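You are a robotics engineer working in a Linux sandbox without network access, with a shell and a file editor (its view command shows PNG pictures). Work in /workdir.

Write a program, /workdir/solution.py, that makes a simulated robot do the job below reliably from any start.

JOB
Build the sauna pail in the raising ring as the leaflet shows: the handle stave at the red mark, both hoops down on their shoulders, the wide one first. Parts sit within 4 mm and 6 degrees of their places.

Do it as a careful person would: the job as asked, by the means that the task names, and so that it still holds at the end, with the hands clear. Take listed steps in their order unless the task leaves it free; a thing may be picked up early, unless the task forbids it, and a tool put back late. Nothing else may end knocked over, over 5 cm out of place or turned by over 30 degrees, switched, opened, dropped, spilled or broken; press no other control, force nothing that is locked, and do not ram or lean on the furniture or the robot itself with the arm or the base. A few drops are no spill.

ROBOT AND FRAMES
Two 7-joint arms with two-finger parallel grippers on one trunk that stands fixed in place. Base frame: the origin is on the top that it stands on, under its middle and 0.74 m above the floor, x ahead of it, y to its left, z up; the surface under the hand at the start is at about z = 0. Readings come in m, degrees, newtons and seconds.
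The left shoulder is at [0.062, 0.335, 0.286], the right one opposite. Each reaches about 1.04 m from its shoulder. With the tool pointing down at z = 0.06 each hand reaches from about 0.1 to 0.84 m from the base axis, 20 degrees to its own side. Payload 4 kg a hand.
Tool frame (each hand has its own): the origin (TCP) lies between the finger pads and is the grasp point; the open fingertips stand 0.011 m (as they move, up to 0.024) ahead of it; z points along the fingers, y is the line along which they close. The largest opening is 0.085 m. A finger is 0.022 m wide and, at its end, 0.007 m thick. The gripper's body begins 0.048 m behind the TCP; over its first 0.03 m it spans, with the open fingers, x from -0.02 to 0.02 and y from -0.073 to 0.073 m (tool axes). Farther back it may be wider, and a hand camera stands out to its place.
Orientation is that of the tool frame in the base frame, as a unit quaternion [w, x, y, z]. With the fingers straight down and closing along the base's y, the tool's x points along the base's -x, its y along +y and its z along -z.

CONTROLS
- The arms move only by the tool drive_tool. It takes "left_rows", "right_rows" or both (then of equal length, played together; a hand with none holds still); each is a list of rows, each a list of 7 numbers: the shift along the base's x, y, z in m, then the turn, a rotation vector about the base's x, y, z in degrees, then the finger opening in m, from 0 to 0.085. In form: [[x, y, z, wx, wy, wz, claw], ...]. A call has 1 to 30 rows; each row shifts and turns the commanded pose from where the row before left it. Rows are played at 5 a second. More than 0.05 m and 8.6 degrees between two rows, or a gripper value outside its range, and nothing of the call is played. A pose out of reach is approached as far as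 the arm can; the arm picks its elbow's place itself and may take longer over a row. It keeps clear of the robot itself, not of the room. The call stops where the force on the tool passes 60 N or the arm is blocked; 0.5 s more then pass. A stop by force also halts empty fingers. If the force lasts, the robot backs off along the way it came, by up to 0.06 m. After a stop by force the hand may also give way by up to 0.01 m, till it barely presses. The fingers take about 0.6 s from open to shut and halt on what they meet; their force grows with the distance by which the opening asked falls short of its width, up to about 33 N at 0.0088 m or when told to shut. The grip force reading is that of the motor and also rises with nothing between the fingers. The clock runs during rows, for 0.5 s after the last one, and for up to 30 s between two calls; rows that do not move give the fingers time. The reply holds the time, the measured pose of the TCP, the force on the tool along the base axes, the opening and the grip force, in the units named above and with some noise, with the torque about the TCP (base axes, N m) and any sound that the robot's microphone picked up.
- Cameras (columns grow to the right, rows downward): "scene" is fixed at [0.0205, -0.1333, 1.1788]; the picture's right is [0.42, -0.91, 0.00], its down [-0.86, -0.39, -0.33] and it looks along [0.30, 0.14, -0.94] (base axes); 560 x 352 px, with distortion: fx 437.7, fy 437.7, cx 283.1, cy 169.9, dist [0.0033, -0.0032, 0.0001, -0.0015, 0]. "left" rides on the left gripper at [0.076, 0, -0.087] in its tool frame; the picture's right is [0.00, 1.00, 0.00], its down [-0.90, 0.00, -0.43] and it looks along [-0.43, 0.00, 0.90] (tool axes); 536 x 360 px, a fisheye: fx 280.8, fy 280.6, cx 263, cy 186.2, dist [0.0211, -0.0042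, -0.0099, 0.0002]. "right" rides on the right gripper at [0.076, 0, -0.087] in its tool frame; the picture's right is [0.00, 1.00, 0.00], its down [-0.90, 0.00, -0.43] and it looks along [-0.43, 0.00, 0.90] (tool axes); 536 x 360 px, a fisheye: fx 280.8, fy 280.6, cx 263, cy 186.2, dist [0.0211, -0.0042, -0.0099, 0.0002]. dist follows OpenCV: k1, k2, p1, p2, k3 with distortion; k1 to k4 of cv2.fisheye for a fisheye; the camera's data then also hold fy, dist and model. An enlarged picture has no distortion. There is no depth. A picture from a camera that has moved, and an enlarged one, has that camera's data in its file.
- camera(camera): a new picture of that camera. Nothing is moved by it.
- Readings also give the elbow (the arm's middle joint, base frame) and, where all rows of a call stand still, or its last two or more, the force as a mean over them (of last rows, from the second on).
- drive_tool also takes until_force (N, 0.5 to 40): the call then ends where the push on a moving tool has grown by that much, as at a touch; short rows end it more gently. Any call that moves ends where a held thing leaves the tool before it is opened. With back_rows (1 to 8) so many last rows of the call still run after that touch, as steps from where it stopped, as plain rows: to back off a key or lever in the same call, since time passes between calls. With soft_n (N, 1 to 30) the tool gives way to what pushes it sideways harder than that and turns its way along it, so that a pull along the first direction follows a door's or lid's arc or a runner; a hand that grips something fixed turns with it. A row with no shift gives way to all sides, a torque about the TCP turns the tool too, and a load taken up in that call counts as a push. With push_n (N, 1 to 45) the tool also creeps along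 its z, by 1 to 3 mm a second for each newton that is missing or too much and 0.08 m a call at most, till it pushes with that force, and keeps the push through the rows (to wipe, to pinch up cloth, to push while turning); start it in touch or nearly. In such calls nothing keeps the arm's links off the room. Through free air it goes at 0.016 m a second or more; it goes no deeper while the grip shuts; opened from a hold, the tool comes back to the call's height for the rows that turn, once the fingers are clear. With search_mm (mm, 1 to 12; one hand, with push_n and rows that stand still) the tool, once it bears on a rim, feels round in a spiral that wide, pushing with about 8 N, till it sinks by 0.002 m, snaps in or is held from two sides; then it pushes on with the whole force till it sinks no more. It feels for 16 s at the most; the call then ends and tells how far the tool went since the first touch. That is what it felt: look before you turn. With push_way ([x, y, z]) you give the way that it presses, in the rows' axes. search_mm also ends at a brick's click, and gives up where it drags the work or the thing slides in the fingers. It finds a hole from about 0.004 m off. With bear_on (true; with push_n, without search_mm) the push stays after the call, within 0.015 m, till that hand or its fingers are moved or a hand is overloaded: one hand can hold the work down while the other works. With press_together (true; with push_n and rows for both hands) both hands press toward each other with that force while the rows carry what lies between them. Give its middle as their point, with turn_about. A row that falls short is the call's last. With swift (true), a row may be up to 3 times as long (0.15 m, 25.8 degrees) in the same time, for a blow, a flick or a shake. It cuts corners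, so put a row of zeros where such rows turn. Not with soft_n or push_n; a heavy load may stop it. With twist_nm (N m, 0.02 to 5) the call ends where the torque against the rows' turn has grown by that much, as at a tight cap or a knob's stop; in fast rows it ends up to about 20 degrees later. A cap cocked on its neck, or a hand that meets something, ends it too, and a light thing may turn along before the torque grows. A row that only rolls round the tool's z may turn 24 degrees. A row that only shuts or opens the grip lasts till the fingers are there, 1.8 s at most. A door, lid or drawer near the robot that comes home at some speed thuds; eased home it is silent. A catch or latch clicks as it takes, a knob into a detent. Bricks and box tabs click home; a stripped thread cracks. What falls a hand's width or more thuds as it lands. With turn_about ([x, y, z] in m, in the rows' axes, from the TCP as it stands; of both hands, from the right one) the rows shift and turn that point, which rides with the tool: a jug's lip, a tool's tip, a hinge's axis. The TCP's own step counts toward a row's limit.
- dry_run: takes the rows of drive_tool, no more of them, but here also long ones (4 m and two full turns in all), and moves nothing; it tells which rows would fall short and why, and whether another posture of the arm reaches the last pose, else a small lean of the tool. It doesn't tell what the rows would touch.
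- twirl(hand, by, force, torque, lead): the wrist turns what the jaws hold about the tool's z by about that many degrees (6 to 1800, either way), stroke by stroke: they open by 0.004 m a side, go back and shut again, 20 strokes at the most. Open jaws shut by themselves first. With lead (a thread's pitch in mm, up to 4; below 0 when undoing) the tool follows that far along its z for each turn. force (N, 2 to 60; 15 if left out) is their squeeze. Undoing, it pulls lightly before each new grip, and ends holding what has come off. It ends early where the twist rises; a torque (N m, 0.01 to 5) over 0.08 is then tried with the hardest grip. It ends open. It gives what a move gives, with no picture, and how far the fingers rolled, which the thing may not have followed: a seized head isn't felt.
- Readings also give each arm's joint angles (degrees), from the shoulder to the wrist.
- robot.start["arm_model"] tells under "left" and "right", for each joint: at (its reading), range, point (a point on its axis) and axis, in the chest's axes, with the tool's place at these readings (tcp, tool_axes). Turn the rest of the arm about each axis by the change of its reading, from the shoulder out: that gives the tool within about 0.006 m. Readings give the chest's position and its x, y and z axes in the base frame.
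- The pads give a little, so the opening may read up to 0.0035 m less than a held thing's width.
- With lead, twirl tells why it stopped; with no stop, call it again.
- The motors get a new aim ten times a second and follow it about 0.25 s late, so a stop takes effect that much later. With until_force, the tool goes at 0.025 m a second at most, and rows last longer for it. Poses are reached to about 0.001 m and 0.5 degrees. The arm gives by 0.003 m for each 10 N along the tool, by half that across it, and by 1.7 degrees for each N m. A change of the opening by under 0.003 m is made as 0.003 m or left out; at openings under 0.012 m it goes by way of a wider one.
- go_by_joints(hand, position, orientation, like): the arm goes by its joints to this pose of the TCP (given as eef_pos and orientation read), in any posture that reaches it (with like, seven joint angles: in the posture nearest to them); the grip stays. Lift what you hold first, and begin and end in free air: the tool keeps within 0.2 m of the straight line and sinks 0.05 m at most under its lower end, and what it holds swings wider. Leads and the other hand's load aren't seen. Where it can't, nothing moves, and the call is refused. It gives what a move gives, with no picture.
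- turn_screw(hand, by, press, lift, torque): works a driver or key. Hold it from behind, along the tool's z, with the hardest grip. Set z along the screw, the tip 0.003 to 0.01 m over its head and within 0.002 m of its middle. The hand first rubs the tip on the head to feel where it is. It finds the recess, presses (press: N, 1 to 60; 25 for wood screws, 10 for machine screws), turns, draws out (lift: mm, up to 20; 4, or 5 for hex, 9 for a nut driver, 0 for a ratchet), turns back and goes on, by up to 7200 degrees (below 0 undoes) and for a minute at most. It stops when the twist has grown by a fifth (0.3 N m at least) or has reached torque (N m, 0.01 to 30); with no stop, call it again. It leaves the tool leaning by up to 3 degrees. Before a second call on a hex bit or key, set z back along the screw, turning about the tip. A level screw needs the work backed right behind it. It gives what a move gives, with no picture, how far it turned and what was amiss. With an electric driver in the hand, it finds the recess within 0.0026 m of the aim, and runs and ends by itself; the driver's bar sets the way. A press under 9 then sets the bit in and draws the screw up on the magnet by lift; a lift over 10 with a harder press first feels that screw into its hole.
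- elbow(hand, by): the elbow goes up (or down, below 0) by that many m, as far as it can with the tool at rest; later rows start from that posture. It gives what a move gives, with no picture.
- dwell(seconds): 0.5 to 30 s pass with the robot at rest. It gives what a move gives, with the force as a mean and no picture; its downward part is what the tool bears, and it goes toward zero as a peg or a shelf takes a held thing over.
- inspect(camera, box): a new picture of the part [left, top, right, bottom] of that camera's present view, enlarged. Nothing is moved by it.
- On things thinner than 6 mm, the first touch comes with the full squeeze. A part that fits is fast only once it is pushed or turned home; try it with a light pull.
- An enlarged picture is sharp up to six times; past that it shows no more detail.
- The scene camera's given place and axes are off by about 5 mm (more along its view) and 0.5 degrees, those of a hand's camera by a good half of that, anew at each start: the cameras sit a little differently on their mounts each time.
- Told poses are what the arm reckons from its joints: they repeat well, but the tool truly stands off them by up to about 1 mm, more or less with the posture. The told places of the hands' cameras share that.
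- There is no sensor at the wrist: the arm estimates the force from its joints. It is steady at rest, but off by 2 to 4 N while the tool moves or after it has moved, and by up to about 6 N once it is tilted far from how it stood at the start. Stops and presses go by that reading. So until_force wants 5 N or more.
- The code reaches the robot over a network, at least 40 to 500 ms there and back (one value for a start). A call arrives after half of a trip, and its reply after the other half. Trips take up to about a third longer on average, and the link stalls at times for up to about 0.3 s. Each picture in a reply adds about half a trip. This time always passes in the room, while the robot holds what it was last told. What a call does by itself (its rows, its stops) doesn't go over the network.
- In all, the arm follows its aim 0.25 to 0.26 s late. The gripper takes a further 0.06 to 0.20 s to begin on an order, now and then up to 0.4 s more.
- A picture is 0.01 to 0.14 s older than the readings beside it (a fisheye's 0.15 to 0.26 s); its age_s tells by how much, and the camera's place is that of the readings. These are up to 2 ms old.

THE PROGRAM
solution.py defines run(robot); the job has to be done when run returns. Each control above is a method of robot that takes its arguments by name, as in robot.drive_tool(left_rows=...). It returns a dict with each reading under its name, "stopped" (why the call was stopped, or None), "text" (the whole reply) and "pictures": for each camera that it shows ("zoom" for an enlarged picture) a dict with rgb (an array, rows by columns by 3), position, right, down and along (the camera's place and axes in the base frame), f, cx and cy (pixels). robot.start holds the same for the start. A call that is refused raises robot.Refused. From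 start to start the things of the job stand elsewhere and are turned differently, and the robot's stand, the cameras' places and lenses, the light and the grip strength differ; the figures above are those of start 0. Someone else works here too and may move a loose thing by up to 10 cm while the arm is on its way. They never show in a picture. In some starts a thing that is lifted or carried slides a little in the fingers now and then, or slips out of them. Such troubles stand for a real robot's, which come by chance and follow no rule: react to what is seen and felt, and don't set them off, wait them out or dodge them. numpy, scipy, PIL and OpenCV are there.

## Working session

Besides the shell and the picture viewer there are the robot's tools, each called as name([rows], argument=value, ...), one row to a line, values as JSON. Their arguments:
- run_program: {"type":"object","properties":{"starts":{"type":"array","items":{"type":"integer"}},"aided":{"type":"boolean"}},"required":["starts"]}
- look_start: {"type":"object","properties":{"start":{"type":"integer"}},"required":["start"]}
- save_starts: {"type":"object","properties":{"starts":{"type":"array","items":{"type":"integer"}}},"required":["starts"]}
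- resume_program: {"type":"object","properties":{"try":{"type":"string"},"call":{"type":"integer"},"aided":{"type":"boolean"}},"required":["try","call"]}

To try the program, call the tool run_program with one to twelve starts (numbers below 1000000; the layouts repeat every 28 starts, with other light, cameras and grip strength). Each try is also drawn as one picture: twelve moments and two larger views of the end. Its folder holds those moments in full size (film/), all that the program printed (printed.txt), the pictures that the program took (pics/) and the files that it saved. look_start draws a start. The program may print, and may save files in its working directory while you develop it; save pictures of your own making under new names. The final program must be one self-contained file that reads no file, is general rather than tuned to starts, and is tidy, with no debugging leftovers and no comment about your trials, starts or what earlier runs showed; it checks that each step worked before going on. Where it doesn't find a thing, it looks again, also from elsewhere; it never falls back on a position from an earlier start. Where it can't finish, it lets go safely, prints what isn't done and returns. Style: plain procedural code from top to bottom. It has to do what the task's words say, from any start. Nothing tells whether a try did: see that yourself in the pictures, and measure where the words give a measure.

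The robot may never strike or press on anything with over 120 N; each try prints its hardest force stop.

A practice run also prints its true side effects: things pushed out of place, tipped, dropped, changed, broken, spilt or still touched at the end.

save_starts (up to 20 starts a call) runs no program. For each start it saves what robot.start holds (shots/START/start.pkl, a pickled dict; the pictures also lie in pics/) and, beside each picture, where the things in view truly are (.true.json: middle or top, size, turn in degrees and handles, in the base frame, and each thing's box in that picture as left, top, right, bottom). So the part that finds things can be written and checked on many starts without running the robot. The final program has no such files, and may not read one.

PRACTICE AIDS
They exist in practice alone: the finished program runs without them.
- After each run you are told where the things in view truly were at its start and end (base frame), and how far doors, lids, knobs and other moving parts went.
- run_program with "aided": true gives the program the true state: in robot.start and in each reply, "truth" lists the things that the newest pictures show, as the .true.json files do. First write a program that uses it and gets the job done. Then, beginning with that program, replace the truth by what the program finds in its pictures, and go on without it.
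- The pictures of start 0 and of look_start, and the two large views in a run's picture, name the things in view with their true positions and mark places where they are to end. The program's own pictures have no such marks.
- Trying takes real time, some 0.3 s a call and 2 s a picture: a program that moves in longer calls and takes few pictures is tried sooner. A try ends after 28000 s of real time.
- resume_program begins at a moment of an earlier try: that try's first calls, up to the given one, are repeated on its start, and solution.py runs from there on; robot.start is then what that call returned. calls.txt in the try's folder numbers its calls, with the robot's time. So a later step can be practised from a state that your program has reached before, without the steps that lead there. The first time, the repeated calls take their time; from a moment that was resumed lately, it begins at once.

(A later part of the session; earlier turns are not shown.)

```bash
cd /workdir && cat src/60_shapes* src/65_spot*
```

```text
# ---------------------------------------------------------------- the parts' shapes
# A stave's frame has z along its inner face from foot to top, and x pointing out of the pail.
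# A hoop's frame lies in its middle, with z along its axis.

FREE = (0.01, 0.01, 0.01, 0.3, 0.3, 0.3)
LEVEL = (0.01, 0.01, 1e-5, 1e-5, 1e-5, 0.3)


def solid(pieces, boxes, mix):
    """A shape from the corners of its convex pieces: their planes, and points along its edges.

    Each edge point comes with its tangent and its two faces' normals. The boxes stand in for the
    shape in clearances, and mix is the blend of colour channels in which it outshines the table."""
    planes, edges = [], []
    for corners in pieces:
        hull = ConvexHull(corners)
        planes.append(np.unique(hull.equations.round(7), axis=0))
        for face, k in np.argwhere(hull.neighbors > np.arange(len(hull.neighbors))[:, None]):
            normals = hull.equations[[face, hull.neighbors[face, k]], :3]
            a, b = corners[np.delete(hull.simplices[face], k)]
            count = int(np.linalg.norm(b - a) / 0.003 + 0.3) * int(normals[0] @ normals[1] < 0.999)
            edges += [[a + (b - a) * (n + 0.5) / count, unit(b - a), *normals] for n in range(count)]
    edges = np.array(edges)
    touched = sum((edges[:, 0] @ p[:, :3].T + p[:, 3]).max(1) < 0.0001 for p in planes)
    centres = [placed(T, combinations(*[np.linspace(-h, h, int(h / 0.007 + 1.5)) for h in np.maximum(half - 0.005, 0)]).T)
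               for T, half in boxes]
    return SimpleNamespace(planes=planes, edges=edges[touched < 2], corners=np.vstack(pieces), boxes=boxes,
                           balls=np.insert(np.vstack(centres), 3, 0.006, axis=1), mix=np.array(mix))


def body_section(z, radius, inset=0.0):
    """Corners of a stave's cross-section, in millimetres from the pail's axis and its foot."""
    inner, half = 65.3 - 0.07 * z, np.pi / STAVES
    corners = [(inner, side * (inner * np.tan(half) - 0.1 - inset), z) for side in (1, -1)]
    return corners + [(radius * np.cos(a), radius * np.sin(a), z)
                      for a in np.linspace(-1, 1, 5) * (half - (0.1 + inset) / radius)]


def neck_section(z, half_width):
    inner = 57.2 - 0.04 * (z - 115)
    return [(inner + depth, side * half_width * flare, z) for depth, flare in ((0, 1), (7.6, 1.14)) for side in (1, -1)]


def stave_shape(handle):
    pieces = [body_section(0, 74.4, 2.0) + body_section(3.5, 76.5) + body_section(30, 76.5),
              body_section(30, 74.4) + body_section(84, 71.7),
              body_section(84, 69.2) + body_section(112, 67.5) + body_section(115, 65.3, 0.8)]
    boxes = [(shift(0.001, 0, -0.0155), np.array([0.0065, 0.0208, 0.042])),
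             (shift(-0.0005, 0, 0.042), np.array([0.005, 0.0178, 0.0155]))]
    if handle:
        pieces.append(neck_section(115, 14) + neck_section(172.5, 14.2) + neck_section(182.5, 11.5)
                      + neck_section(187.3, 6.3))
        boxes.append((shift(-0.0005, 0, 0.094), np.array([0.005, 0.0152, 0.0365])))
    return solid([placed(inverse(SEATED), np.array(piece) / 1000) for piece in pieces], boxes, [0.2, 0.3, 0.5])


def hoop_shape(radius, height):
    section = [(r, 0, z) for r in (radius - HOOP_WALL, radius) for z in (-height / 2, height / 2)]
    corners = placed(turn("z", np.linspace(0, 360, 33)), section)
    boxes = [(turn("z", angle) @ shift(radius - 0.001), np.array([0.0025, radius * 0.2, height / 2]))
             for angle in np.arange(0, 360, 22.5)]
    return solid(np.concatenate([corners[:-1], corners[1:]], 1), boxes, [0.9, 0, -0.9])


def rack_shape(slots):
    """A rack of two rails and the bars between its slots, with its frame on the table."""
    length = 0.023 * slots - 0.004
    spans = [((0.0225, 0.032), (-length, length)), ((-0.032, -0.0225), (-length, length))]
    spans += [((-0.0225, 0.0225), np.clip([y - 0.016, y + 0.016], -length, length))
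              for y in 0.046 * (np.arange(slots + 1) - slots / 2)]
    return solid([np.array([(x, y, z) for x in xs for y in ys for z in (0, RACK_TOP)]) for xs, ys in spans],
                 [(shift(z=RACK_TOP / 2), np.array([0.032, length, RACK_TOP / 2]))], [0, 0, 0])


def boxes_of(parts):
    return [(part.pose @ where, half) for part in parts for where, half in part.shape.boxes]


# ---------------------------------------------------------------- fitting shapes to pictures

def entry(shape, eye, points):
    """At what share of the way to each point the line of sight enters the shape (its own frame)."""
    first = np.full(len(points), np.inf)
    for planes in shape.planes:
        rate = planes[:, :3] @ (points - eye).T
        at = -(planes[:, :3] @ eye + planes[:, 3] + 0.00005)[:, None] / np.where(rate == 0, 1e-12, rate)
        enter, leave = np.where(rate < 0, at, 0).max(0), np.where(rate < 0, np.inf, at).min(0)
        first = np.where(enter < leave, np.minimum(first, enter), first)
    return first


def shown_edges(pic, shape, T, hiders):
    """The edges that show in a picture: rows of point, tangent and outward way; and which are outline."""
    eye, edges = placed(inverse(T), pic.eye[:3, 3]), shape.edges
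    front = (edges[:, 2:] * unit(eye - edges[:, :1])).sum(-1)
    rim = front[:, 0] * front[:, 1] < 0
    sharp = (front.min(1) > 0.15) & ((edges[:, 2] * edges[:, 3]).sum(1) < 0.6)
    edges, rim = edges[rim | sharp], rim[rim | sharp]
    met, points = entry(shape, eye, edges[:, 0]), placed(T, edges[:, 0])
    shown = (met > 1) & in_view(pic, points) & ~behind(pic.eye[:3, 3], points, hiders)
    rows = np.stack([edges[:, 0], edges[:, 1], edges[:, 2] + edges[:, 3]], 1)
    return rows[shown], (rim & np.isinf(met))[shown]


def align(pics, shape, guess, reaches, hiders=(), slack=FREE):
    """Draws a shape's pose to the edges within reach in the pictures; returns it with the share met.

    Slack tells how far it may have shifted along, and turned about, each of its own axes."""
    stiffness, moved = np.diag((0.001 / np.array(slack))**2), np.zeros(6)
    for reach in reaches:
        rates, errors, weights = [np.zeros((0, 6))], [[]], [[]]
        for pic in pics:
            edges, outline = shown_edges(pic, shape, guess, hiders)
            if len(edges):
                points, spin = placed(guess, edges[:, 0]), guess[:3, :3]
                found = find_edges(pic, points, edges[:, 1] @ spin.T, edges[:, 2] @ spin.T,
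                                   np.outer(outline & (reach > 0.0025), shape.mix), reach)
                error = misfit(pic, points, found)
                slope = np.stack([misfit(pic, points + 1e-5 * way, found) - error for way in spin.T], 1) / 1e-5
                rates.append(np.c_[slope, np.cross(edges[:, 0], slope)])
                errors.append(error)
                weights.append(np.clip(found[2] / 0.1, 0, 1) * np.where(outline | (reach < 0.0025), 1, 0.2))
        rates, errors, weights = np.vstack(rates), np.concatenate(errors), np.concatenate(weights)
        step = np.zeros(6)
        for _ in range(4):
            trust = rates.T * weights / (1 + ((errors + rates @ step) / (0.4 * reach))**2)
            step = -np.linalg.solve(trust @ rates + stiffness, trust @ errors + stiffness @ moved)
        guess, moved = guess @ nudge(step), moved + step
    return guess, np.sum(weights * np.exp(-((errors + rates @ step) / (0.5 * reach))**2)) / (len(errors) + 20)


def fit(pics, shape, guesses, hiders=(), finest=0.001, tries=6):
    """The best alignment from any of the guesses, shaken a few times out of false matches."""
    reaches = [r for r in (0.006, 0.004, 0.003, 0.002, 0.0015) if r > finest] + [finest]
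    fits = [align(pics, shape, guess, reaches, hiders) for guess in guesses]
    for k in range(tries):
        fits.sort(key=lambda result: -result[1])
        if fits[0][1] < 0.2:
            break
        second = k % 3 == 1 and len(fits) > 1
        jolt = nudge(S.random.normal(0, [0.0025, 0.0007, 0.002, 0.01, 0.03, 0.07]))
        fits[second] = max(fits[second], align(pics, shape, fits[second][0] @ jolt, reaches[2:], hiders),
                           key=lambda result: result[1])
    return max(fits, key=lambda result: result[1])
# ---------------------------------------------------------------- surveying the table

def tints(pics, mix, height, low, high, cell):
    """For each picture, a plan of a blend of log colours against the table's; NaN where not shown."""
    plans = []
    for pic in pics:
        plan, shown = plan_view(pic, height, low, high, cell)
        table = np.median(np.log(pic.rgb[::5, ::5] + 0.02) @ mix)
        plans.append(np.where(shown, np.log(plan + 0.02) @ np.float32(mix) - table, np.nan))
    return np.array(plans, np.float32)


def mean_plan(plans):
    return np.nansum(plans, 0) / np.maximum(np.isfinite(plans).sum(0), 1.5)


def least_plan(plans):
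    return np.nan_to_num(np.fmin.reduce(plans))


def locate(zones, size, headings, low, cell, least):
    """Scores and level poses of a pattern: zones(x, y) lists plans with a weight and a mask each."""
    x, y = (np.indices([2 * int(size / cell) + 1] * 2) - int(size / cell)) * cell
    scores, poses = [], []
    for T in turn("z", headings):
        score = sum(cv2.filter2D(plan, -1, weight * mask / mask.sum(), borderType=cv2.BORDER_CONSTANT)
                    for plan, weight, mask in zones(x * T[0, 0] + y * T[1, 0], x * T[0, 1] + y * T[1, 1]))
        peaks = (score > least) & (score == cv2.dilate(score, np.ones((9, 9))))
        scores.append(score[peaks])
        poses.append(shift(*(low + cell * np.argwhere(peaks)).T) @ T)
    return np.concatenate(scores), np.concatenate(poses)


def best_apart(scores, poses, distance):
    """The poses from the best score down, without near repeats."""
    kept, order = [], np.argsort(-scores)
    while len(order):
        kept.append(poses[order[0]])
        near = np.linalg.norm(poses[order, :2, 3] - kept[-1][:2, 3], axis=1) < distance
        order = order[~(near & (np.abs(poses[order, :3, 2] @ kept[-1][:3, 2]) > 0.9))]
    return kept


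def spot_leaflet(pics, low, high):
    """Boxes round the leaflet, a white board that leans back from its foot; none if not seen."""
    plans = tints(pics, [-1, 0, 1], 0.0, low, high, 0.004).clip(0, 0.4)
    white, always_white = mean_plan(plans), least_plan(plans)

    def zones(x, y):
        board = (x > 0) & (x < 0.02) & (np.abs(y) < 0.21)
        return [(white, 1, board), (white, -1, (x < 0) & (x > -0.05) & (np.abs(y) < 0.21)),
                (always_white, -0.3, (x > 0) & (x < 0.1) & (np.abs(np.abs(y) - 0.22) < 0.01)),
                (always_white, 0.3, (x > 0) & (x < 0.1) & (np.abs(np.abs(y) - 0.2) < 0.01))]

    feet = best_apart(*locate(zones, 0.25, np.arange(-45.0, 45.0, 1.5), low, 0.004, 0.15), 1.0)
    return [box for foot in feet[:1]
            for box in ((foot @ turn("y", 30) @ shift(0.03, 0, 0.153), np.array([0.032, 0.213, 0.155])),
                        (foot @ shift(0.14, 0, 0.1), np.array([0.06, 0.213, 0.1])))]


def rack_guesses(pics, rack, low, high, covers):
    """Rough poses of dark blocks with a row of darker slots, of this rack's size."""
    cell, length = 0.002, rack.corners[:, 1].max()
    plans = tints(pics, [0, 1, 0], RACK_TOP, low, high, cell).clip(-1.5, 0.0)
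    dark, pale = least_plan(plans), -least_plan(-plans)
    x, y = np.indices(dark.shape) * cell + low[:, None, None]
    dark[inside(np.c_[x.ravel(), y.ravel(), np.full(x.size, 0.033)], covers, 0.003).reshape(x.shape)] = -0.6
    dark[np.hypot(x - S.ring[0, 3], y - S.ring[1, 3]) < RING_OUTER + 0.015] = 0.0

    def zones(x, y):
        body = (np.abs(x) < 0.032) & (np.abs(y) < length)
        slot = body & (np.abs(x) < 0.0225) & (np.abs((y + length + 0.004) % 0.046 - 0.023) < 0.007)
        return [(pale, 0.5, (np.abs(x) < 0.038) & (np.abs(y) < length + 0.012) & ~body), (dark, -1, slot),
                (dark.clip(-1.5, -0.6) - dark.clip(-0.6, 0), 1, body & ~slot)]

    return best_apart(*locate(zones, 0.155, np.arange(-90.0, 90.0, 4.0), low, cell, -0.1), 0.03)


def rack_places(rack):
    """The poses of staves that stand upright in the rack's slots."""
    along = 0.046 * (np.arange(rack.slots) - (rack.slots - 1) / 2)
    return rack.pose @ shift(0, along, RACK_FLOOR + HALF_LENGTH) @ turn("z", 90)


def hoop_guesses(pics, hoop, low, high):
    """Rough poses of copper-red rings of this hoop's size on the table."""
    radius, _, half_height = hoop.corners.max(0)
    red = mean_plan(tints(pics, [1, 0, -1], half_height, low, high, 0.002)).clip(-0.2, 0.6)

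    def zones(x, y):
        off = np.abs(np.hypot(x, y) - radius + 0.001)
        return [(red, 1, off < 0.003), (red, -1, (off > 0.007) & (off < 0.013))]

    return [T @ shift(z=half_height) for T in best_apart(*locate(zones, 0.095, [0.0], low, 0.002, 0.05), 0.03)]


def lying_guesses(pics, low, high):
    """Rough poses of pale boards of a stave's size that lie or lean within these bounds."""
    cell, rise, border = 0.003, 0.008, 24
    low, high = low - border * cell, high + border * cell
    slopes, pale = [], []
    for height in 0.01 + rise * np.arange(10):
        plans = tints(pics, [0, 0, 1], height, low, high, cell)
        slope = np.stack(np.gradient(ndimage.gaussian_filter(plans, (0, 0.7, 0.7)), axis=(1, 2)), -1)
        slopes.append(mean_plan(slope / np.sqrt((slope**2).sum(-1, keepdims=True) + 0.08**2)))
        pale.append(mean_plan(plans))
    slopes, pale = np.array(slopes, np.float32).reshape(-1, 2), np.array(pale, np.float32)
    likely = ndimage.uniform_filter(pale[:6], (1, 7, 7)).max(0) > 0.05
    cells = np.argwhere(likely[border:-border, border:-border]) + border
    strides = np.array([pale.shape[2], 1, pale[0].size])
    along, across = np.outer(np.linspace(-1, 1, 7), [0, 0, 0.048]), np.outer([-1, 0, 1], [0, 0.011, 0])
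    sides = [(along + [0, 0.0195 * s, 0], (0, s, 0)) for s in (1, -1)]
    sides += [(across + [0, 0, 0.057 * s], (0, 0, s)) for s in (1, -1)]

    def spots(points):
        steps = np.round((points - [0, 0, 0.01]) / [cell, cell, rise]).astype(int)
        return (steps @ strides)[:, None] + cells @ strides[:2]

    scores, poses = [], []
    for height, pitch, roll in ((0.01, 0, 0), (0.02, 0, 0), (0.035, 0, 0), (0.022, 0, 40), (0.019, 10, 0),
                                (0.035, 10, 0), (0.028, 19, 0), (0.043, 20, 0), (0.036, 28, 0), (0.043, 37, 0)):
        headings = turn("z", np.arange(0, 360 if pitch or roll else 180, 7.5))
        for T in shift(z=height) @ headings @ turn("y", 90 - pitch) @ turn("z", roll):
            falls = [-slopes[spots(placed(T, points))].mean(0) @ unit(T[:2, :3] @ out) for points, out in sides]
            inside = np.minimum(pale.ravel()[spots(placed(T, along))], 0.3).mean(0)
            score = np.array([0.25, 0.25, 0.15, 0.15]) @ falls + 0.2 * np.minimum(*falls[:2]) + inside - 0.3
            scores.append(score[score > 0.35])
            poses.append(shift(*(low + cell * cells[score > 0.35]).T, -0.004) @ T)
    return best_apart(np.concatenate(scores), np.concatenate(poses), 0.025)


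def standing_guesses(pics, low, high):
    """Rough poses of staves whose pale tops show at a stave's height within these bounds."""
    plans = tints(pics, [0, 0, 1], 0.119, low, high, 0.002)
    top = least_plan(plans).clip(-0.2, 0.5) * (np.isfinite(plans).sum(0) > 1)

    def zones(x, y):
        return [(top, 1, (np.abs(x) < 0.003) & (np.abs(y) < 0.015)),
                (top, -0.9, (np.abs(np.abs(x) - 0.0095) < 0.0025) & (np.abs(y) < 0.02))]

    found = locate(zones, 0.025, np.arange(0.0, 180.0, 15.0), low, 0.002, 0.17)
    return [T @ shift(z=0.119 - HALF_LENGTH) for T in best_apart(*found, 0.02)]


def inside(points, boxes, margin=0.0):
    """Which points lie within the boxes."""
    return box_gap(np.c_[points, np.zeros(len(points))][:, None], boxes) < margin


def identify(pics, guess, hiders, finest):
    """The stave, plain or with the handle and any way round, that best fits the pictures near a guess."""
    guesses = guess @ TURNED_OVER
    if abs(guess[2, 2]) > 0.9:
        guesses = guesses[:2 if finest > 0.001 else 4] @ turn("y", -LEAN)
    T, share = fit(pics, S.plain, guesses, hiders, finest)
    stave = SimpleNamespace(shape=S.plain, pose=T, share=share)
    if next_slot() == 0:
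        T, share = fit(pics, S.handle, T @ TURNED_OVER, hiders, finest)
        if share > 0.85 * stave.share:
            return SimpleNamespace(shape=S.handle, pose=T, share=share)
    return stave


def confirm(pics, guesses, finest, misses=4):
    """Notes the staves that show at the guesses, until so many guesses have failed."""
    spine = np.outer(np.linspace(-1, 1, 9), [0, 0, 0.045])
    for guess in guesses:
        taken = not_staves() + boxes_of(S.loose)
        if misses and inside(placed(guess, spine), taken, 0.002).mean() < 0.4:
            stave = identify(pics, guess, taken, finest)
            lowest = placed(stave.pose, stave.shape.corners)[:, 2].min()
            if stave.share > 0.4 and -0.01 < lowest < 0.05 and inside(placed(stave.pose, spine), taken).mean() < 0.3:
                S.loose.append(stave)
            else:
                misses -= 1


def spot_staves(pics, low, high, finest):
    """Notes the staves that show within the bounds and were not known."""
    confirm(pics, standing_guesses(pics, low, high), finest)
    confirm(pics, lying_guesses(pics, low, high), finest)


def spot_hoops(pics, low, high):
    """Finds the hoops that are not yet on the pail; a ring that suits both goes to the better fit."""
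    covers, found = boxes_of(S.loose + S.seated) + S.leaflet, []
    for hoop in S.hoops[S.hoops_on:]:
        hoop.pose = None
        found += [(*align(pics, hoop.shape, guess, (0.005, 0.003, 0.002), covers, LEVEL), hoop)
                  for guess in hoop_guesses(pics, hoop.shape, low, high)[:4]]
    taken = [S.ring]
    for T, share, hoop in sorted(found, key=lambda result: -result[1]):
        if share > 0.2 and hoop.pose is None and all(apart(T, other)[0] > 0.05 for other in taken):
            hoop.pose = T
            taken.append(T)


def survey():
    """Looks over each half of the table from three sides and notes all that is on it."""
    pics, centre = {}, S.ring[:2, 3]
    for hand in HANDS:
        park(OTHER[hand])
        middle, first = placed(S.ring, [0, 0.3 * SIDE[hand], 0]), 50 * S.surveys
        views = [look(hand, middle, upward([[22], [12]], side + np.array([0, -25, 25])), 0.62, 0.36, np.arange(6) / 2)
                 for side in (first, first + 120, first + 240)]
        pics[hand] = [pic for pic in views if pic]
    everything = pics["left"] + pics["right"]
    S.surveys += 1
    if S.surveys == 1 and calibrate(S.ring_pics + everything) > 0.0007:
        raise Setback("the cameras do not agree on where the ring is")
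    S.leaflet = spot_leaflet(everything, centre - [0, 0.45], centre + [0.45, 0.45]) or S.leaflet
    S.loose = []
    for hand, slots in zip(HANDS, (6, 5)):
        low = np.array([-0.04, centre[1] - 0.32 + 0.29 * SIDE[hand]])
        high = np.array([centre[0] + 0.4, low[1] + 0.64])
        spot_staves(pics[hand], low, high, 0.002)
        if hand not in S.racks:
            rack, covers = rack_shape(slots), boxes_of(S.loose)
            for guess in rack_guesses(pics[hand], rack, low, high, covers)[:1]:
                S.racks[hand] = SimpleNamespace(
                    shape=rack, slots=slots, pose=align(pics[hand], rack, guess, (0.004, 0.003, 0.002), covers, LEVEL)[0])
        if hand in S.racks:
            confirm(pics[hand], rack_places(S.racks[hand]), 0.002, slots)
    spot_hoops(everything, np.array([0, centre[1] - 0.62]), centre + [0.43, 0.62])


def close_views(hand, target, points, hiders, radius=0.14):
    """Two pictures of the points from directions well apart, hidden as little as can be."""
    directions = upward([[12], [22], [32]], np.arange(0.0, 360.0, 30.0))
    costs = np.array([4 * behind(target + 0.34 * way, points, hiders).mean() for way in directions])
    costs, pics = costs + np.repeat([0.2, 0, 0.3], 12), []
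    for _ in range(4):
        pic = look(hand, target, directions, 0.34, radius, costs)
        if pic is None:
            break
        if in_view(pic, points).mean() > 0.6:
            pics.append(pic)
        if len(pics) == 2:
            return pics
        costs = costs + np.maximum(0, 35 - np.degrees(np.arccos(np.minimum(1, directions @ unit(pic.eye[:3, 3] - target))))) / 5
    raise Setback(f"the {hand} camera gets no clear view of {np.round(target, 2)}")


def study(hand, stave):
    """Measures a stave and its neighbours from close by; returns the pictures."""
    park(OTHER[hand])
    points = placed(stave.pose, stave.shape.balls[:, :3])
    middle, others = points.mean(0), [other for other in S.loose if other is not stave]
    pics = close_views(hand, middle, points, not_staves() + boxes_of(others))
    for one in [stave] + [other for other in others if np.linalg.norm(other.pose[:3, 3] - middle) < 0.12]:
        hiders = not_staves() + boxes_of([other for other in S.loose if other is not one])
        seen = identify(pics, one.pose, hiders, 0.001)
        if seen.share > 0.35:
            vars(one).update(vars(seen))
        elif one is stave:
            raise Setback("a stave is not where it was seen")
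    spot_staves(pics, middle[:2] - 0.09, middle[:2] + 0.09, 0.001)
    return pics
```

```bash
cd /workdir && cat src/70_take* src/75_seat*
```

```text
# ---------------------------------------------------------------- taking and holding parts
# A hold is a tool pose in a part's frame; a part's grip is the inverse: its pose in the tool frame.

PINCH_OPENING = 0.026


def top_holds(shape):
    """Holds that pinch a stave's top between its faces, upright or tilted towards an edge."""
    tilt, flip = combinations([0, 11, -11, 17, -17], [90, -90])
    middle = shift(z=shape.corners[:, 2].max() - 0.011)
    return middle @ turn("x", 180 + tilt) @ turn("z", flip) @ shift(z=0.012 - finger_reach(0.01)), np.abs(tilt) / 40


def side_holds(stave, pinches):
    """Holds across a stave, with their openings and costs; cheap ones leave room for a pinch."""
    top = stave.shape.corners[:, 2].max()
    along, roll, pitch, flip, gap, bite = combinations(
        np.arange(-0.048, top - 0.005, 0.008), [r + d for r in (0, 90, 180, 270) for d in (-24, -12, 0, 12, 24)],
        [45, 60, 75, 90, 105, 120, 135], [0, 180], [0.009, 0.005, 0.002], [0.008, 0.003])
    holds = shift(z=along) @ turn("z", roll) @ turn("y", pitch) @ turn("z", flip)
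    ways = stave.pose[2, :3] @ holds[:, :3, :3]
    broad = np.interp(along, [-0.017, -0.016, 0.037, 0.038, 0.068, 0.069], [0.043, 0.0415, 0.0405, 0.039, 0.038, 0.032])
    width = np.hypot(broad * np.cos(np.radians(roll)), 0.013 * np.sin(np.radians(roll)))
    floor = 0.0012 + 0.011 * np.abs(ways[:, 0]) + (width / 2 + 0.007) * np.abs(ways[:, 1])
    bite = np.minimum(bite, ((stave.pose @ holds)[:, 2, 3] - floor) / np.maximum(-ways[:, 2], 0.1))
    costs = (2.5 * (1 + ways[:, 2]) + np.abs((roll + 45) % 90 - 45) / 15 + np.abs(along + 0.07 - top) * 25
             + 0.5 * np.maximum(0, 0.005 - bite) / 0.002 + 0.001 / gap + 3 * (along > top - 0.048))
    keep = (ways[:, 2] < -0.55) & (bite > -0.002)
    holds = (holds @ shift(z=bite - finger_reach(width)))[keep]
    bulk = hand_balls(0.04)[hand_balls(0.04)[:, 3] > 0.01]
    room = np.zeros(len(holds))
    for pinch in pinches:
        room = np.maximum(room, ball_gap(moved_balls(holds, bulk), moved_balls(pinch, bulk)))
    return holds, (width + 2 * gap)[keep].round(3), costs[keep] + 150 * np.maximum(0, 0.025 - room)


def ways_down(tools, opening_height):
    """For tool poses: the poses to hover at, to come down to, and to close at (n, 3, 4, 4)."""
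    near = tools @ shift(z=-0.035)
    return np.stack([shift(z=np.maximum(opening_height - near[:, 2, 3], 0.03)) @ near, near, tools], 1)


def tool_gaps(tools, openings, boxes):
    """Clearance of the open gripper from the boxes at tool poses and on its way to them."""
    gaps = np.ones(len(tools))
    for opening in np.unique(openings):
        for back, up in ((0, 0), (0.015, 0), (0.035, 0), (0.035, 0.035), (0.035, 0.07), (0, 0.04)):
            some = (openings == opening) & (gaps > -0.002)
            if some.any():
                balls = moved_balls(shift(z=up) @ tools[some] @ shift(z=-back), hand_balls(opening))
                gaps[some] = np.minimum(gaps[some], box_gap(balls, boxes))
                gaps[some] = np.minimum(gaps[some], np.where((balls[:, :, 2] - balls[:, :, 3]).min(1) < -0.001, -1, 1))
    return gaps


def plan_take(part, hand, holds, openings, costs, least_gap):
    """The cheapest of the holds that this hand can get to with that much room, or None."""
    tools = part.pose @ holds
    gaps = tool_gaps(tools, openings, clutter(part))
    costs = costs + 200 * np.maximum(0, 0.006 - gaps) + S.random.normal(0, 0.05 + 0.1 * min(S.setbacks, 5), len(costs))
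    order = [k for k in np.argsort(costs) if gaps[k] > least_gap]
    for some in (order[:40], order[40::len(order) // 150 + 1]):
        best = choose(hand, ways_down(tools[some], 0.175), costs[some], hand_balls(0.06), clutter(),
                      parked_arm(OTHER[hand]), 0.1)
        if best:
            k = some[best[0]]
            return SimpleNamespace(hand=hand, hold=holds[k], opening=openings[k], posture=best[1][0], cost=best[2] - 4 * SIDE[hand] * part.pose[1, 3])
    return None


def lies_over(upper, lower):
    lifted = moved_balls(shift(z=np.arange(0.008, 0.06, 0.008)) @ lower.pose, lower.shape.balls - [0, 0, 0, 0.003])
    return box_gap(lifted, boxes_of([upper])).min() < 0


def covered(part):
    """Whether a loose part lies over this one; of two that seem to cross, the lower one is covered."""
    return any(lies_over(other, part) and (other.pose[2, 3] > part.pose[2, 3] or not lies_over(part, other))
               for other in S.loose + S.hoops[S.hoops_on:] if other is not part and other.pose is not None)


def take(part, plan, pics):
    """Takes a part as planned, after a last look from just above it, and lifts it."""
    hand = plan.hand
    park(OTHER[hand])
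    travel(hand, plan.posture)
    set_fingers(hand, plan.opening)
    pic = snap(hand, placed(part.pose, part.shape.balls[:, :3]).mean(0), 0.11)
    hiders = boxes_of([other for other in S.loose + S.seated if other is not part])
    T, _ = align(pics + [pic], part.shape, part.pose, (0.002, 0.0015, 0.001), hiders)
    if align([pic], part.shape, T, (0.002, 0.0015), hiders, (0.001,) * 3 + (0.02,) * 3)[1] < 0.3:
        raise Setback("a part was moved while the hand came for it")
    tool = shift(*(T[:2, 3] - part.pose[:2, 3])) @ part.pose @ plan.hold
    part.pose = T
    for goal in ways_down(tool[None], 0.175)[0, 1:]:
        feel_to(hand, goal)
    set_fingers(hand, 0.0)
    part.grip, S.held[hand] = inverse(S.tool[hand]) @ part.pose, part
    S.loose = [other for other in S.loose if other is not part]
    lowest = placed(part.pose, part.shape.corners)[:, 2].min()
    feel_to(hand, shift(z=0.035) @ S.tool[hand], 25)
    if drive(hand, shift(z=0.115 - lowest) @ S.tool[hand]):
        raise Setback(f"the {hand} hand was stopped while lifting")


def check_grip(hand, pics, turned=False):
    """Measures how the hand holds its part, which may have slid between the fingers."""
    part = S.held[hand]
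    expected = S.tool[hand] @ part.grip
    T, share = fit(pics, part.shape, expected @ TURNED_OVER[:4 if turned else 1], tries=4)
    if share < 0.5:
        slides = nudge(S.random.normal(0, [0.007, 0.001, 0.007, 0.03, 0.2, 0.15], (16, 6)))
        T, share = fit(pics, part.shape, [T, *(S.tool[hand] @ slides @ part.grip)])
    if share < 0.33:
        raise Setback(f"the {hand} hand does not hold its part as it should")
    part.grip = inverse(S.tool[hand]) @ T
    return apart(T, expected)


def held_middle(hand):
    part = S.held[hand]
    return placed(S.tool[hand] @ part.grip, part.shape.balls[:, :3]).mean(0)


def let_go(hand, opening, back=0.04):
    """Opens the fingers and draws them off."""
    set_fingers(hand, min(opening, OPEN))
    S.held[hand] = None
    feel_to(hand, S.tool[hand] @ shift(z=-back), 20)


def rise(hand):
    """Lifts the hand and its load straight up out of the layer in which the parts stand."""
    balls = moved_balls(S.tool[hand], carried_balls(hand))
    lowest = (balls[:, 2] - balls[:, 3]).min()
    if lowest < 0.14:
        drive(hand, shift(z=0.15 - lowest) @ S.tool[hand], 0.005, until_force=30)


def resting_places(part, hold):
    """Poses on the table or in a rack at which a part that is held so could be set down."""
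    if part.shape in (S.plain, S.handle):
        if hold[2, 2] < -0.8:
            places = [rack_places(rack) @ turn("z", angle) for rack in S.racks.values() for angle in (0, 180)]
            return np.reshape(np.concatenate(places), (-1, 4, 4)) @ turn("y", -LEAN), clutter(*S.racks.values())
        rest = min([turn(axis, angle) for axis in "xy" for angle in (90, -90)], key=lambda T: (T @ hold)[2, 2])
    else:
        rest = np.eye(4)
    tips = moved_balls(rest @ hold, hand_balls(0.04))
    lowest = min(placed(rest, part.shape.corners)[:, 2].min(), (tips[:, 2] - tips[:, 3]).min())
    x, y, angle = combinations(np.arange(-0.16, 0.33, 0.03), np.arange(-0.52, 0.53, 0.04), np.arange(0, 360, 30))
    return S.ring @ shift(x, y, -lowest) @ turn("z", angle) @ rest, clutter()


def put_down(hand):
    """Sets the held part down where it has room."""
    part, hold = S.held[hand], inverse(S.held[hand].grip)
    places, boxes = resting_places(part, hold)
    room = box_gap(moved_balls(places, part.shape.balls), boxes)
    keep = np.flatnonzero((room > 0.012) & (places[:, 0, 3] > 0.14))
    opening = min(S.width[hand] + 0.018, OPEN)
    keep = keep[tool_gaps(places[keep] @ hold, np.full(len(keep), opening), clutter()) > 0.006]
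    costs = 60 * np.maximum(0, 0.035 - room) + 2 * np.linalg.norm(places[:, :2, 3] - S.tool[hand][:2, 3], axis=1)
    keep = keep[np.argsort(costs[keep])[:300]]
    tools = places[keep] @ hold
    park(OTHER[hand])
    best = choose(hand, np.stack([shift(z=0.15) @ tools, tools], 1), costs[keep], hand_balls(opening), clutter(),
                  standing_arm(OTHER[hand]), 0.1)
    if best is None:
        raise Setback("there is no free place to put a part down")
    travel(hand, best[1][0])
    drive(hand, tools[best[0]], 0.005, until_force=7)
    part.pose = S.tool[hand] @ part.grip
    let_go(hand, opening)
    rise(hand)


def plan_drag(stave, hand):
    """How this hand can slide a lying stave, under its fingertips, to where there is room round it."""
    angle, length = combinations(np.arange(0, 360, 15.0), np.arange(0.02, 0.13, 0.015))
    ways = placed(turn("z", angle), [1, 0, 0]) * length[:, None]
    boxes, balls = clutter(stave), stave.shape.balls
    gaps = np.array([box_gap(moved_balls(shift(*(share * ways).T) @ stave.pose, balls), boxes)
                     for share in np.linspace(0, 1, 7)])
    waist = moved_balls(shift(*ways.T) @ stave.pose, balls[np.abs(balls[:, 2] + 0.01) < 0.02])
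    free = ((gaps.min(0) > np.minimum(gaps[0], 0.004) - 0.002) & (box_gap(waist, boxes) > 0.02)
            & (waist[:, :, 0].min(1) > 0.1) & (gaps[-1] > 0.002))
    side, tilt, roll = combinations(np.arange(0, 360, 45), [0, 15, 30], np.arange(0, 360, 45))
    top = placed(stave.pose, balls[:, :3]).mean(0) + [0, 0, 0.005]
    tools = (shift(*top) @ turn("z", side) @ turn("y", 180 + tilt) @ turn("z", roll)
             @ shift(z=-finger_reach(0) - 0.009 * np.sin(np.radians(tilt))))
    for way in ways[free][np.argsort(length[free])][:6]:
        clear = np.min([tool_gaps(shift(*(share * way)) @ tools, np.zeros(len(tools)), boxes)
                        for share in (0, 0.5, 1)], 0) > 0.002
        sequences = np.concatenate([ways_down(tools[clear], 0.175), shift(*way) @ tools[clear, None]], 1)
        best = choose(hand, sequences, tilt[clear] / 15, hand_balls(0), clutter(), parked_arm(OTHER[hand]), 0.1)
        if best:
            return SimpleNamespace(hand=hand, tools=sequences[best[0]], posture=best[1][0], way=way, cost=best[2])
    return None


def drag(stave, plan):
    hand = plan.hand
    park(OTHER[hand])
    travel(hand, plan.posture)
    set_fingers(hand, 0.0)
    feel_to(hand, plan.tools[1])
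    drive(hand, shift(z=-0.006) @ plan.tools[2], 0.003, until_force=6)
    drive(hand, shift(*plan.way) @ S.tool[hand], 0.004, push_n=7, push_way=[0, 0, -1])
    stave.pose = shift(*plan.way) @ stave.pose
    feel_to(hand, S.tool[hand] @ shift(z=-0.035), 25)
    rise(hand)


# ---------------------------------------------------------------- standing the staves in the ring

def next_slot():
    """The first empty place, counted anticlockwise from the red mark; None if the ring is full."""
    return min(set(range(STAVES)) - {stave.slot for stave in S.seated}, default=None)


def way_in(slot):
    """A stave's poses over and outside of its place, beside its neighbours, between them, and home."""
    steps = shift([0.03, 0.014, -0.0003, -0.0003], 0, GROOVE_FLOOR + np.array([0.14, 0.033, 0.03, 0]))
    return S.ring @ turn("z", slot * SECTOR) @ steps @ SEATED


def plan_seat(hand, hold, start=None):
    """The postures in which this hand, with this hold, stands a stave in the next place, or None."""
    tools = way_in(next_slot()) @ hold
    along = np.array([tools[0] + share * (tools[1] - tools[0]) for share in (0, 0.3, 0.6)] + list(tools[1:]))
    gap = min(box_gap(moved_balls(along, hand_balls(0.011)), clutter()).min(),
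              tool_gaps(tools[3:], np.array([PINCH_OPENING]), clutter())[0])
    if gap < 0.0:
        return None
    return choose(hand, tools[None], [200 * max(0, 0.004 - gap)], hand_balls(PINCH_OPENING), clutter(),
                  parked_arm(OTHER[hand]), 0.1, start)


def seating_holds(hand, shape):
    """The top holds with which this hand can stand a stave in the next place, and their costs."""
    holds, costs = top_holds(shape)
    plans = [plan_seat(hand, hold, S.parked[hand]) for hold in holds]
    costs = costs + [plan[2] if plan else np.inf for plan in plans]
    return holds[np.isfinite(costs)], costs[np.isfinite(costs)]


def plan_stave(stave, hands, least_gap):
    """How to take a stave: by its top if it stands and can go straight in, else across it."""
    plans = []
    if stave.pose[2, 2] > 0.9:
        for hand in hands:
            holds, costs = seating_holds(hand, stave.shape)
            plans.append(plan_take(stave, hand, holds, np.full(len(holds), PINCH_OPENING), costs, least_gap))
    direct = any(plans)
    if not direct:
        plans = [plan_take(stave, hand, *side_holds(stave, seating_holds(OTHER[hand], stave.shape)[0]), least_gap)
                 for hand in hands]
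    plan = min(filter(None, plans), key=lambda plan: plan.cost, default=None)
    if plan:
        plan.direct = direct
    return plan


def plan_handover(giver, taker):
    """The taker's hold and both arms' postures for passing the stave over free table, or None."""
    stave = S.held[giver]
    given = inverse(stave.grip)
    holds, costs = seating_holds(taker, stave.shape)
    giving = moved_balls(given, hand_balls(S.width[giver] + 0.016))
    gaps = np.min([ball_gap(moved_balls(holds @ shift(z=-back), hand_balls(0.036)), giving) for back in (0, 0.03)], 0)
    costs = costs + 100 * np.maximum(0, 0.012 - gaps)
    for k in [k for k in np.argsort(costs) if gaps[k] > 0.003][:4]:
        spots = S.random.uniform([0.25, -0.35, 0.2], [0.48, 0.35, 0.3], (20000, 3))
        places = pose(Rotation.random(len(spots), S.random).as_matrix(), spots)
        gives, takes = places @ given, places @ holds[k]
        keep = ((gives[:, 2, 2] < -0.3) & (takes[:, 2, 2] < -0.3) & (np.abs(spots[:, 1] - S.ring[1, 3]) > 0.17)
                & ((takes - gives)[:, 1, 2] * SIDE[giver] > 0.5))
        gives, takes = gives[keep][:300], takes[keep][:300]
        total = 3 * gives[:, 2, 3]
        for hand, tools in ((giver, gives), (taker, takes)):
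            index, joints, strain = postures(hand, tools)
            least = np.full(len(tools), np.inf)
            np.minimum.at(least, index, strain + effort(S.joints[hand], joints))
            total = total + least
        for n in np.argsort(total)[:20]:
            give = choose(giver, (gives[n] @ shift(z=[-0.07, 0]))[None], [0], carried_balls(giver), obstacles(),
                          standing_arm(taker))
            if give:
                other = np.concatenate(whole_arm(giver, give[1][1:], hand_balls(S.width[giver])), 1)[0]
                receive = choose(taker, (takes[n] @ shift(z=[-0.08, 0]))[None], [0], hand_balls(0.036), obstacles(),
                                 other[other[:, 3] > 0.021])
                if receive:
                    return holds[k], give[1][1], receive[1][0]
    return None


def hand_over(giver):
    """Passes the stave to the other hand, which takes it by its top; returns whether it could."""
    taker, stave = OTHER[giver], S.held[giver]
    for _ in range(3):
        park(taker)
        plan = plan_handover(giver, taker) if len(seating_holds(taker, stave.shape)[0]) else None
        if plan is None:
            return False
        hold, giving, taking = plan
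        travel(giver, giving)
        set_fingers(taker, 0.036)
        travel(taker, taking)
        distance, angle = check_grip(giver, [snap(hand, held_middle(giver), 0.1) for hand in HANDS], True)
        if distance < 0.01 and angle < 10:
            break
    else:
        return False
    goal = S.tool[giver] @ stave.grip @ hold
    feel_to(taker, goal @ shift(z=-0.04))
    feel_to(taker, goal, 10)
    set_fingers(taker, 0.0)
    if not 0.004 < S.width[taker] < 0.016:
        let_go(taker, 0.036, 0.08)
        raise Setback(f"the {taker} hand did not get hold of the stave's top")
    stave.grip, S.held[taker] = inverse(S.tool[taker]) @ S.tool[giver] @ stave.grip, stave
    let_go(giver, S.width[giver] + 0.02, 0.07)
    return True


def watch(hand):
    """Pictures of the held part from the hand's own camera and, face on, from the other hand's."""
    target, face = held_middle(hand), S.tool[hand][:3, 1]
    directions = upward([[40], [52], [64]], np.arange(0.0, 360.0, 20.0))
    eyes = target + 0.3 * directions
    body = moved_balls(S.tool[hand], hand_balls(S.width[hand]))
    sight = np.insert(np.linspace(target + 0.04 * directions, eyes, 12, axis=1), 3, 0.0, axis=2)
    costs = 3 * (1 - np.abs(directions @ face)) + 100 * np.maximum(0, 0.015 - ball_gap(sight, body))
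    side_view = look(OTHER[hand], target, directions, 0.3, 0.13, costs)
    return [snap(hand, target, 0.1)] + [side_view] * (side_view is not None)


def seat(hand):
    """Stands the held stave in the next place of the ring and checks that it stands there."""
    stave, way = S.held[hand], way_in(next_slot())
    for attempt in range(3):
        plan = plan_seat(hand, inverse(stave.grip))
        if plan is None:
            raise Setback("the stave cannot go in as it is held")
        if attempt == 0:
            park(OTHER[hand])
            travel(hand, plan[1][0])
        check_grip(hand, watch(hand))
        tools = way @ inverse(stave.grip)
        for goal in (tools[1], tools[2], shift(z=-0.002) @ tools[3]):
            if drive(hand, goal, 0.004, until_force=10):
                break
        short = (S.tool[hand] @ stave.grip)[2, 3] - way[3, 2, 3]
        if short < 0.002:
            break
        for goal in tools[2::-1]:
            if goal[2, 3] > S.tool[hand][2, 3] - 0.004:
                feel_to(hand, goal, 25)
    else:
        raise Setback("the stave does not go down into the groove")
    let_go(hand, PINCH_OPENING)
    drive(hand, shift(z=0.05) @ S.tool[hand])
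    stave.pose, stave.slot = way[3], next_slot()
    pics = [snap(side, stave.pose[:3, 3], 0.12) for side in HANDS]
    if not stands(stave, pics):
        raise Setback("the stave does not stand in its place")
    S.seated.append(stave)


def stands(stave, pics):
    """Whether the pictures show the stave upright in its place."""
    place = stave.pose
    others = boxes_of([other for other in S.seated if other is not stave])
    T, share = fit(pics, stave.shape, [place], others + [(S.ring, np.array([0.09, 0.09, RING_TOP]))], tries=2)
    distance, angle = apart(T, place)
    log("stands", stave.slot, "%.2f" % share, (difference(np.eye(4), inverse(place) @ T) * [1000, 1000, 1000, 57, 57, 57]).round(1))
    return share > 0.3 and distance < 0.0035 and angle < 5


def in_the_way(slot):
    """The loose staves that lie where the next stave has to come down."""
    way = way_in(slot)
    balls = moved_balls(np.linspace(way[1:], way[0], 6).reshape(-1, 4, 4), S.plain.balls)
    return [stave for stave in S.loose if box_gap(balls, boxes_of([stave])).min() < 0.004]


def next_stave():
    """Picks the stave to take next, with a plan: what is in the way first, then from the ring out."""
    wanted = [stave for stave in S.loose if (stave.shape is S.handle) == (next_slot() == 0)]
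    if not wanted:
        raise Setback("no stave for the next place is to be seen")
    wanted = in_the_way(next_slot()) or sorted(wanted, key=lambda stave: (
        min(apart(stave.pose, S.ring)[0], 0.2) - 0.03 * (stave.pose[2, 2] > 0.9)))
    near = sorted([stave for stave in S.loose if apart(stave.pose, wanted[0].pose)[0] < 0.16],
                  key=lambda stave: apart(stave.pose, wanted[0].pose)[0])
    for staves, least_gap in ((wanted, 0.003), (wanted, 0.001), (near, 0.001)):
        for stave in staves:
            plan = None if covered(stave) else plan_stave(stave, HANDS, least_gap)
            if plan:
                return stave, plan
    return min(near, key=covered), None


def add_stave():
    """Stands one more stave in the ring, or else moves one to where it is better taken."""
    stave, plan = next_stave()
    hand = plan.hand if plan else HANDS[int(stave.pose[1, 3] < 0)]
    pics = study(hand, stave)
    if covered(stave):
        return
    plan = plan_stave(stave, [hand], 0.0005) or plan_stave(stave, [OTHER[hand]], 0.0005)
    if plan is None:
        plan = plan_drag(stave, hand) or plan_drag(stave, OTHER[hand])
        if plan is None:
            raise Setback("a stave can be neither taken nor slid out")
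        drag(stave, plan)
        return
    hand = plan.hand
    take(stave, plan, pics)
    if S.width[hand] < 0.004:
        raise Setback(f"the {hand} hand came up empty")
    check_grip(hand, [snap(hand, held_middle(hand), 0.1)])
    fits = (stave.shape is S.handle) == (next_slot() == 0) and not in_the_way(next_slot())
    if fits and plan.direct:
        seat(hand)
    elif fits and hand_over(hand):
        seat(OTHER[hand])
    else:
        put_down(hand)
        S.loose.append(stave)
```

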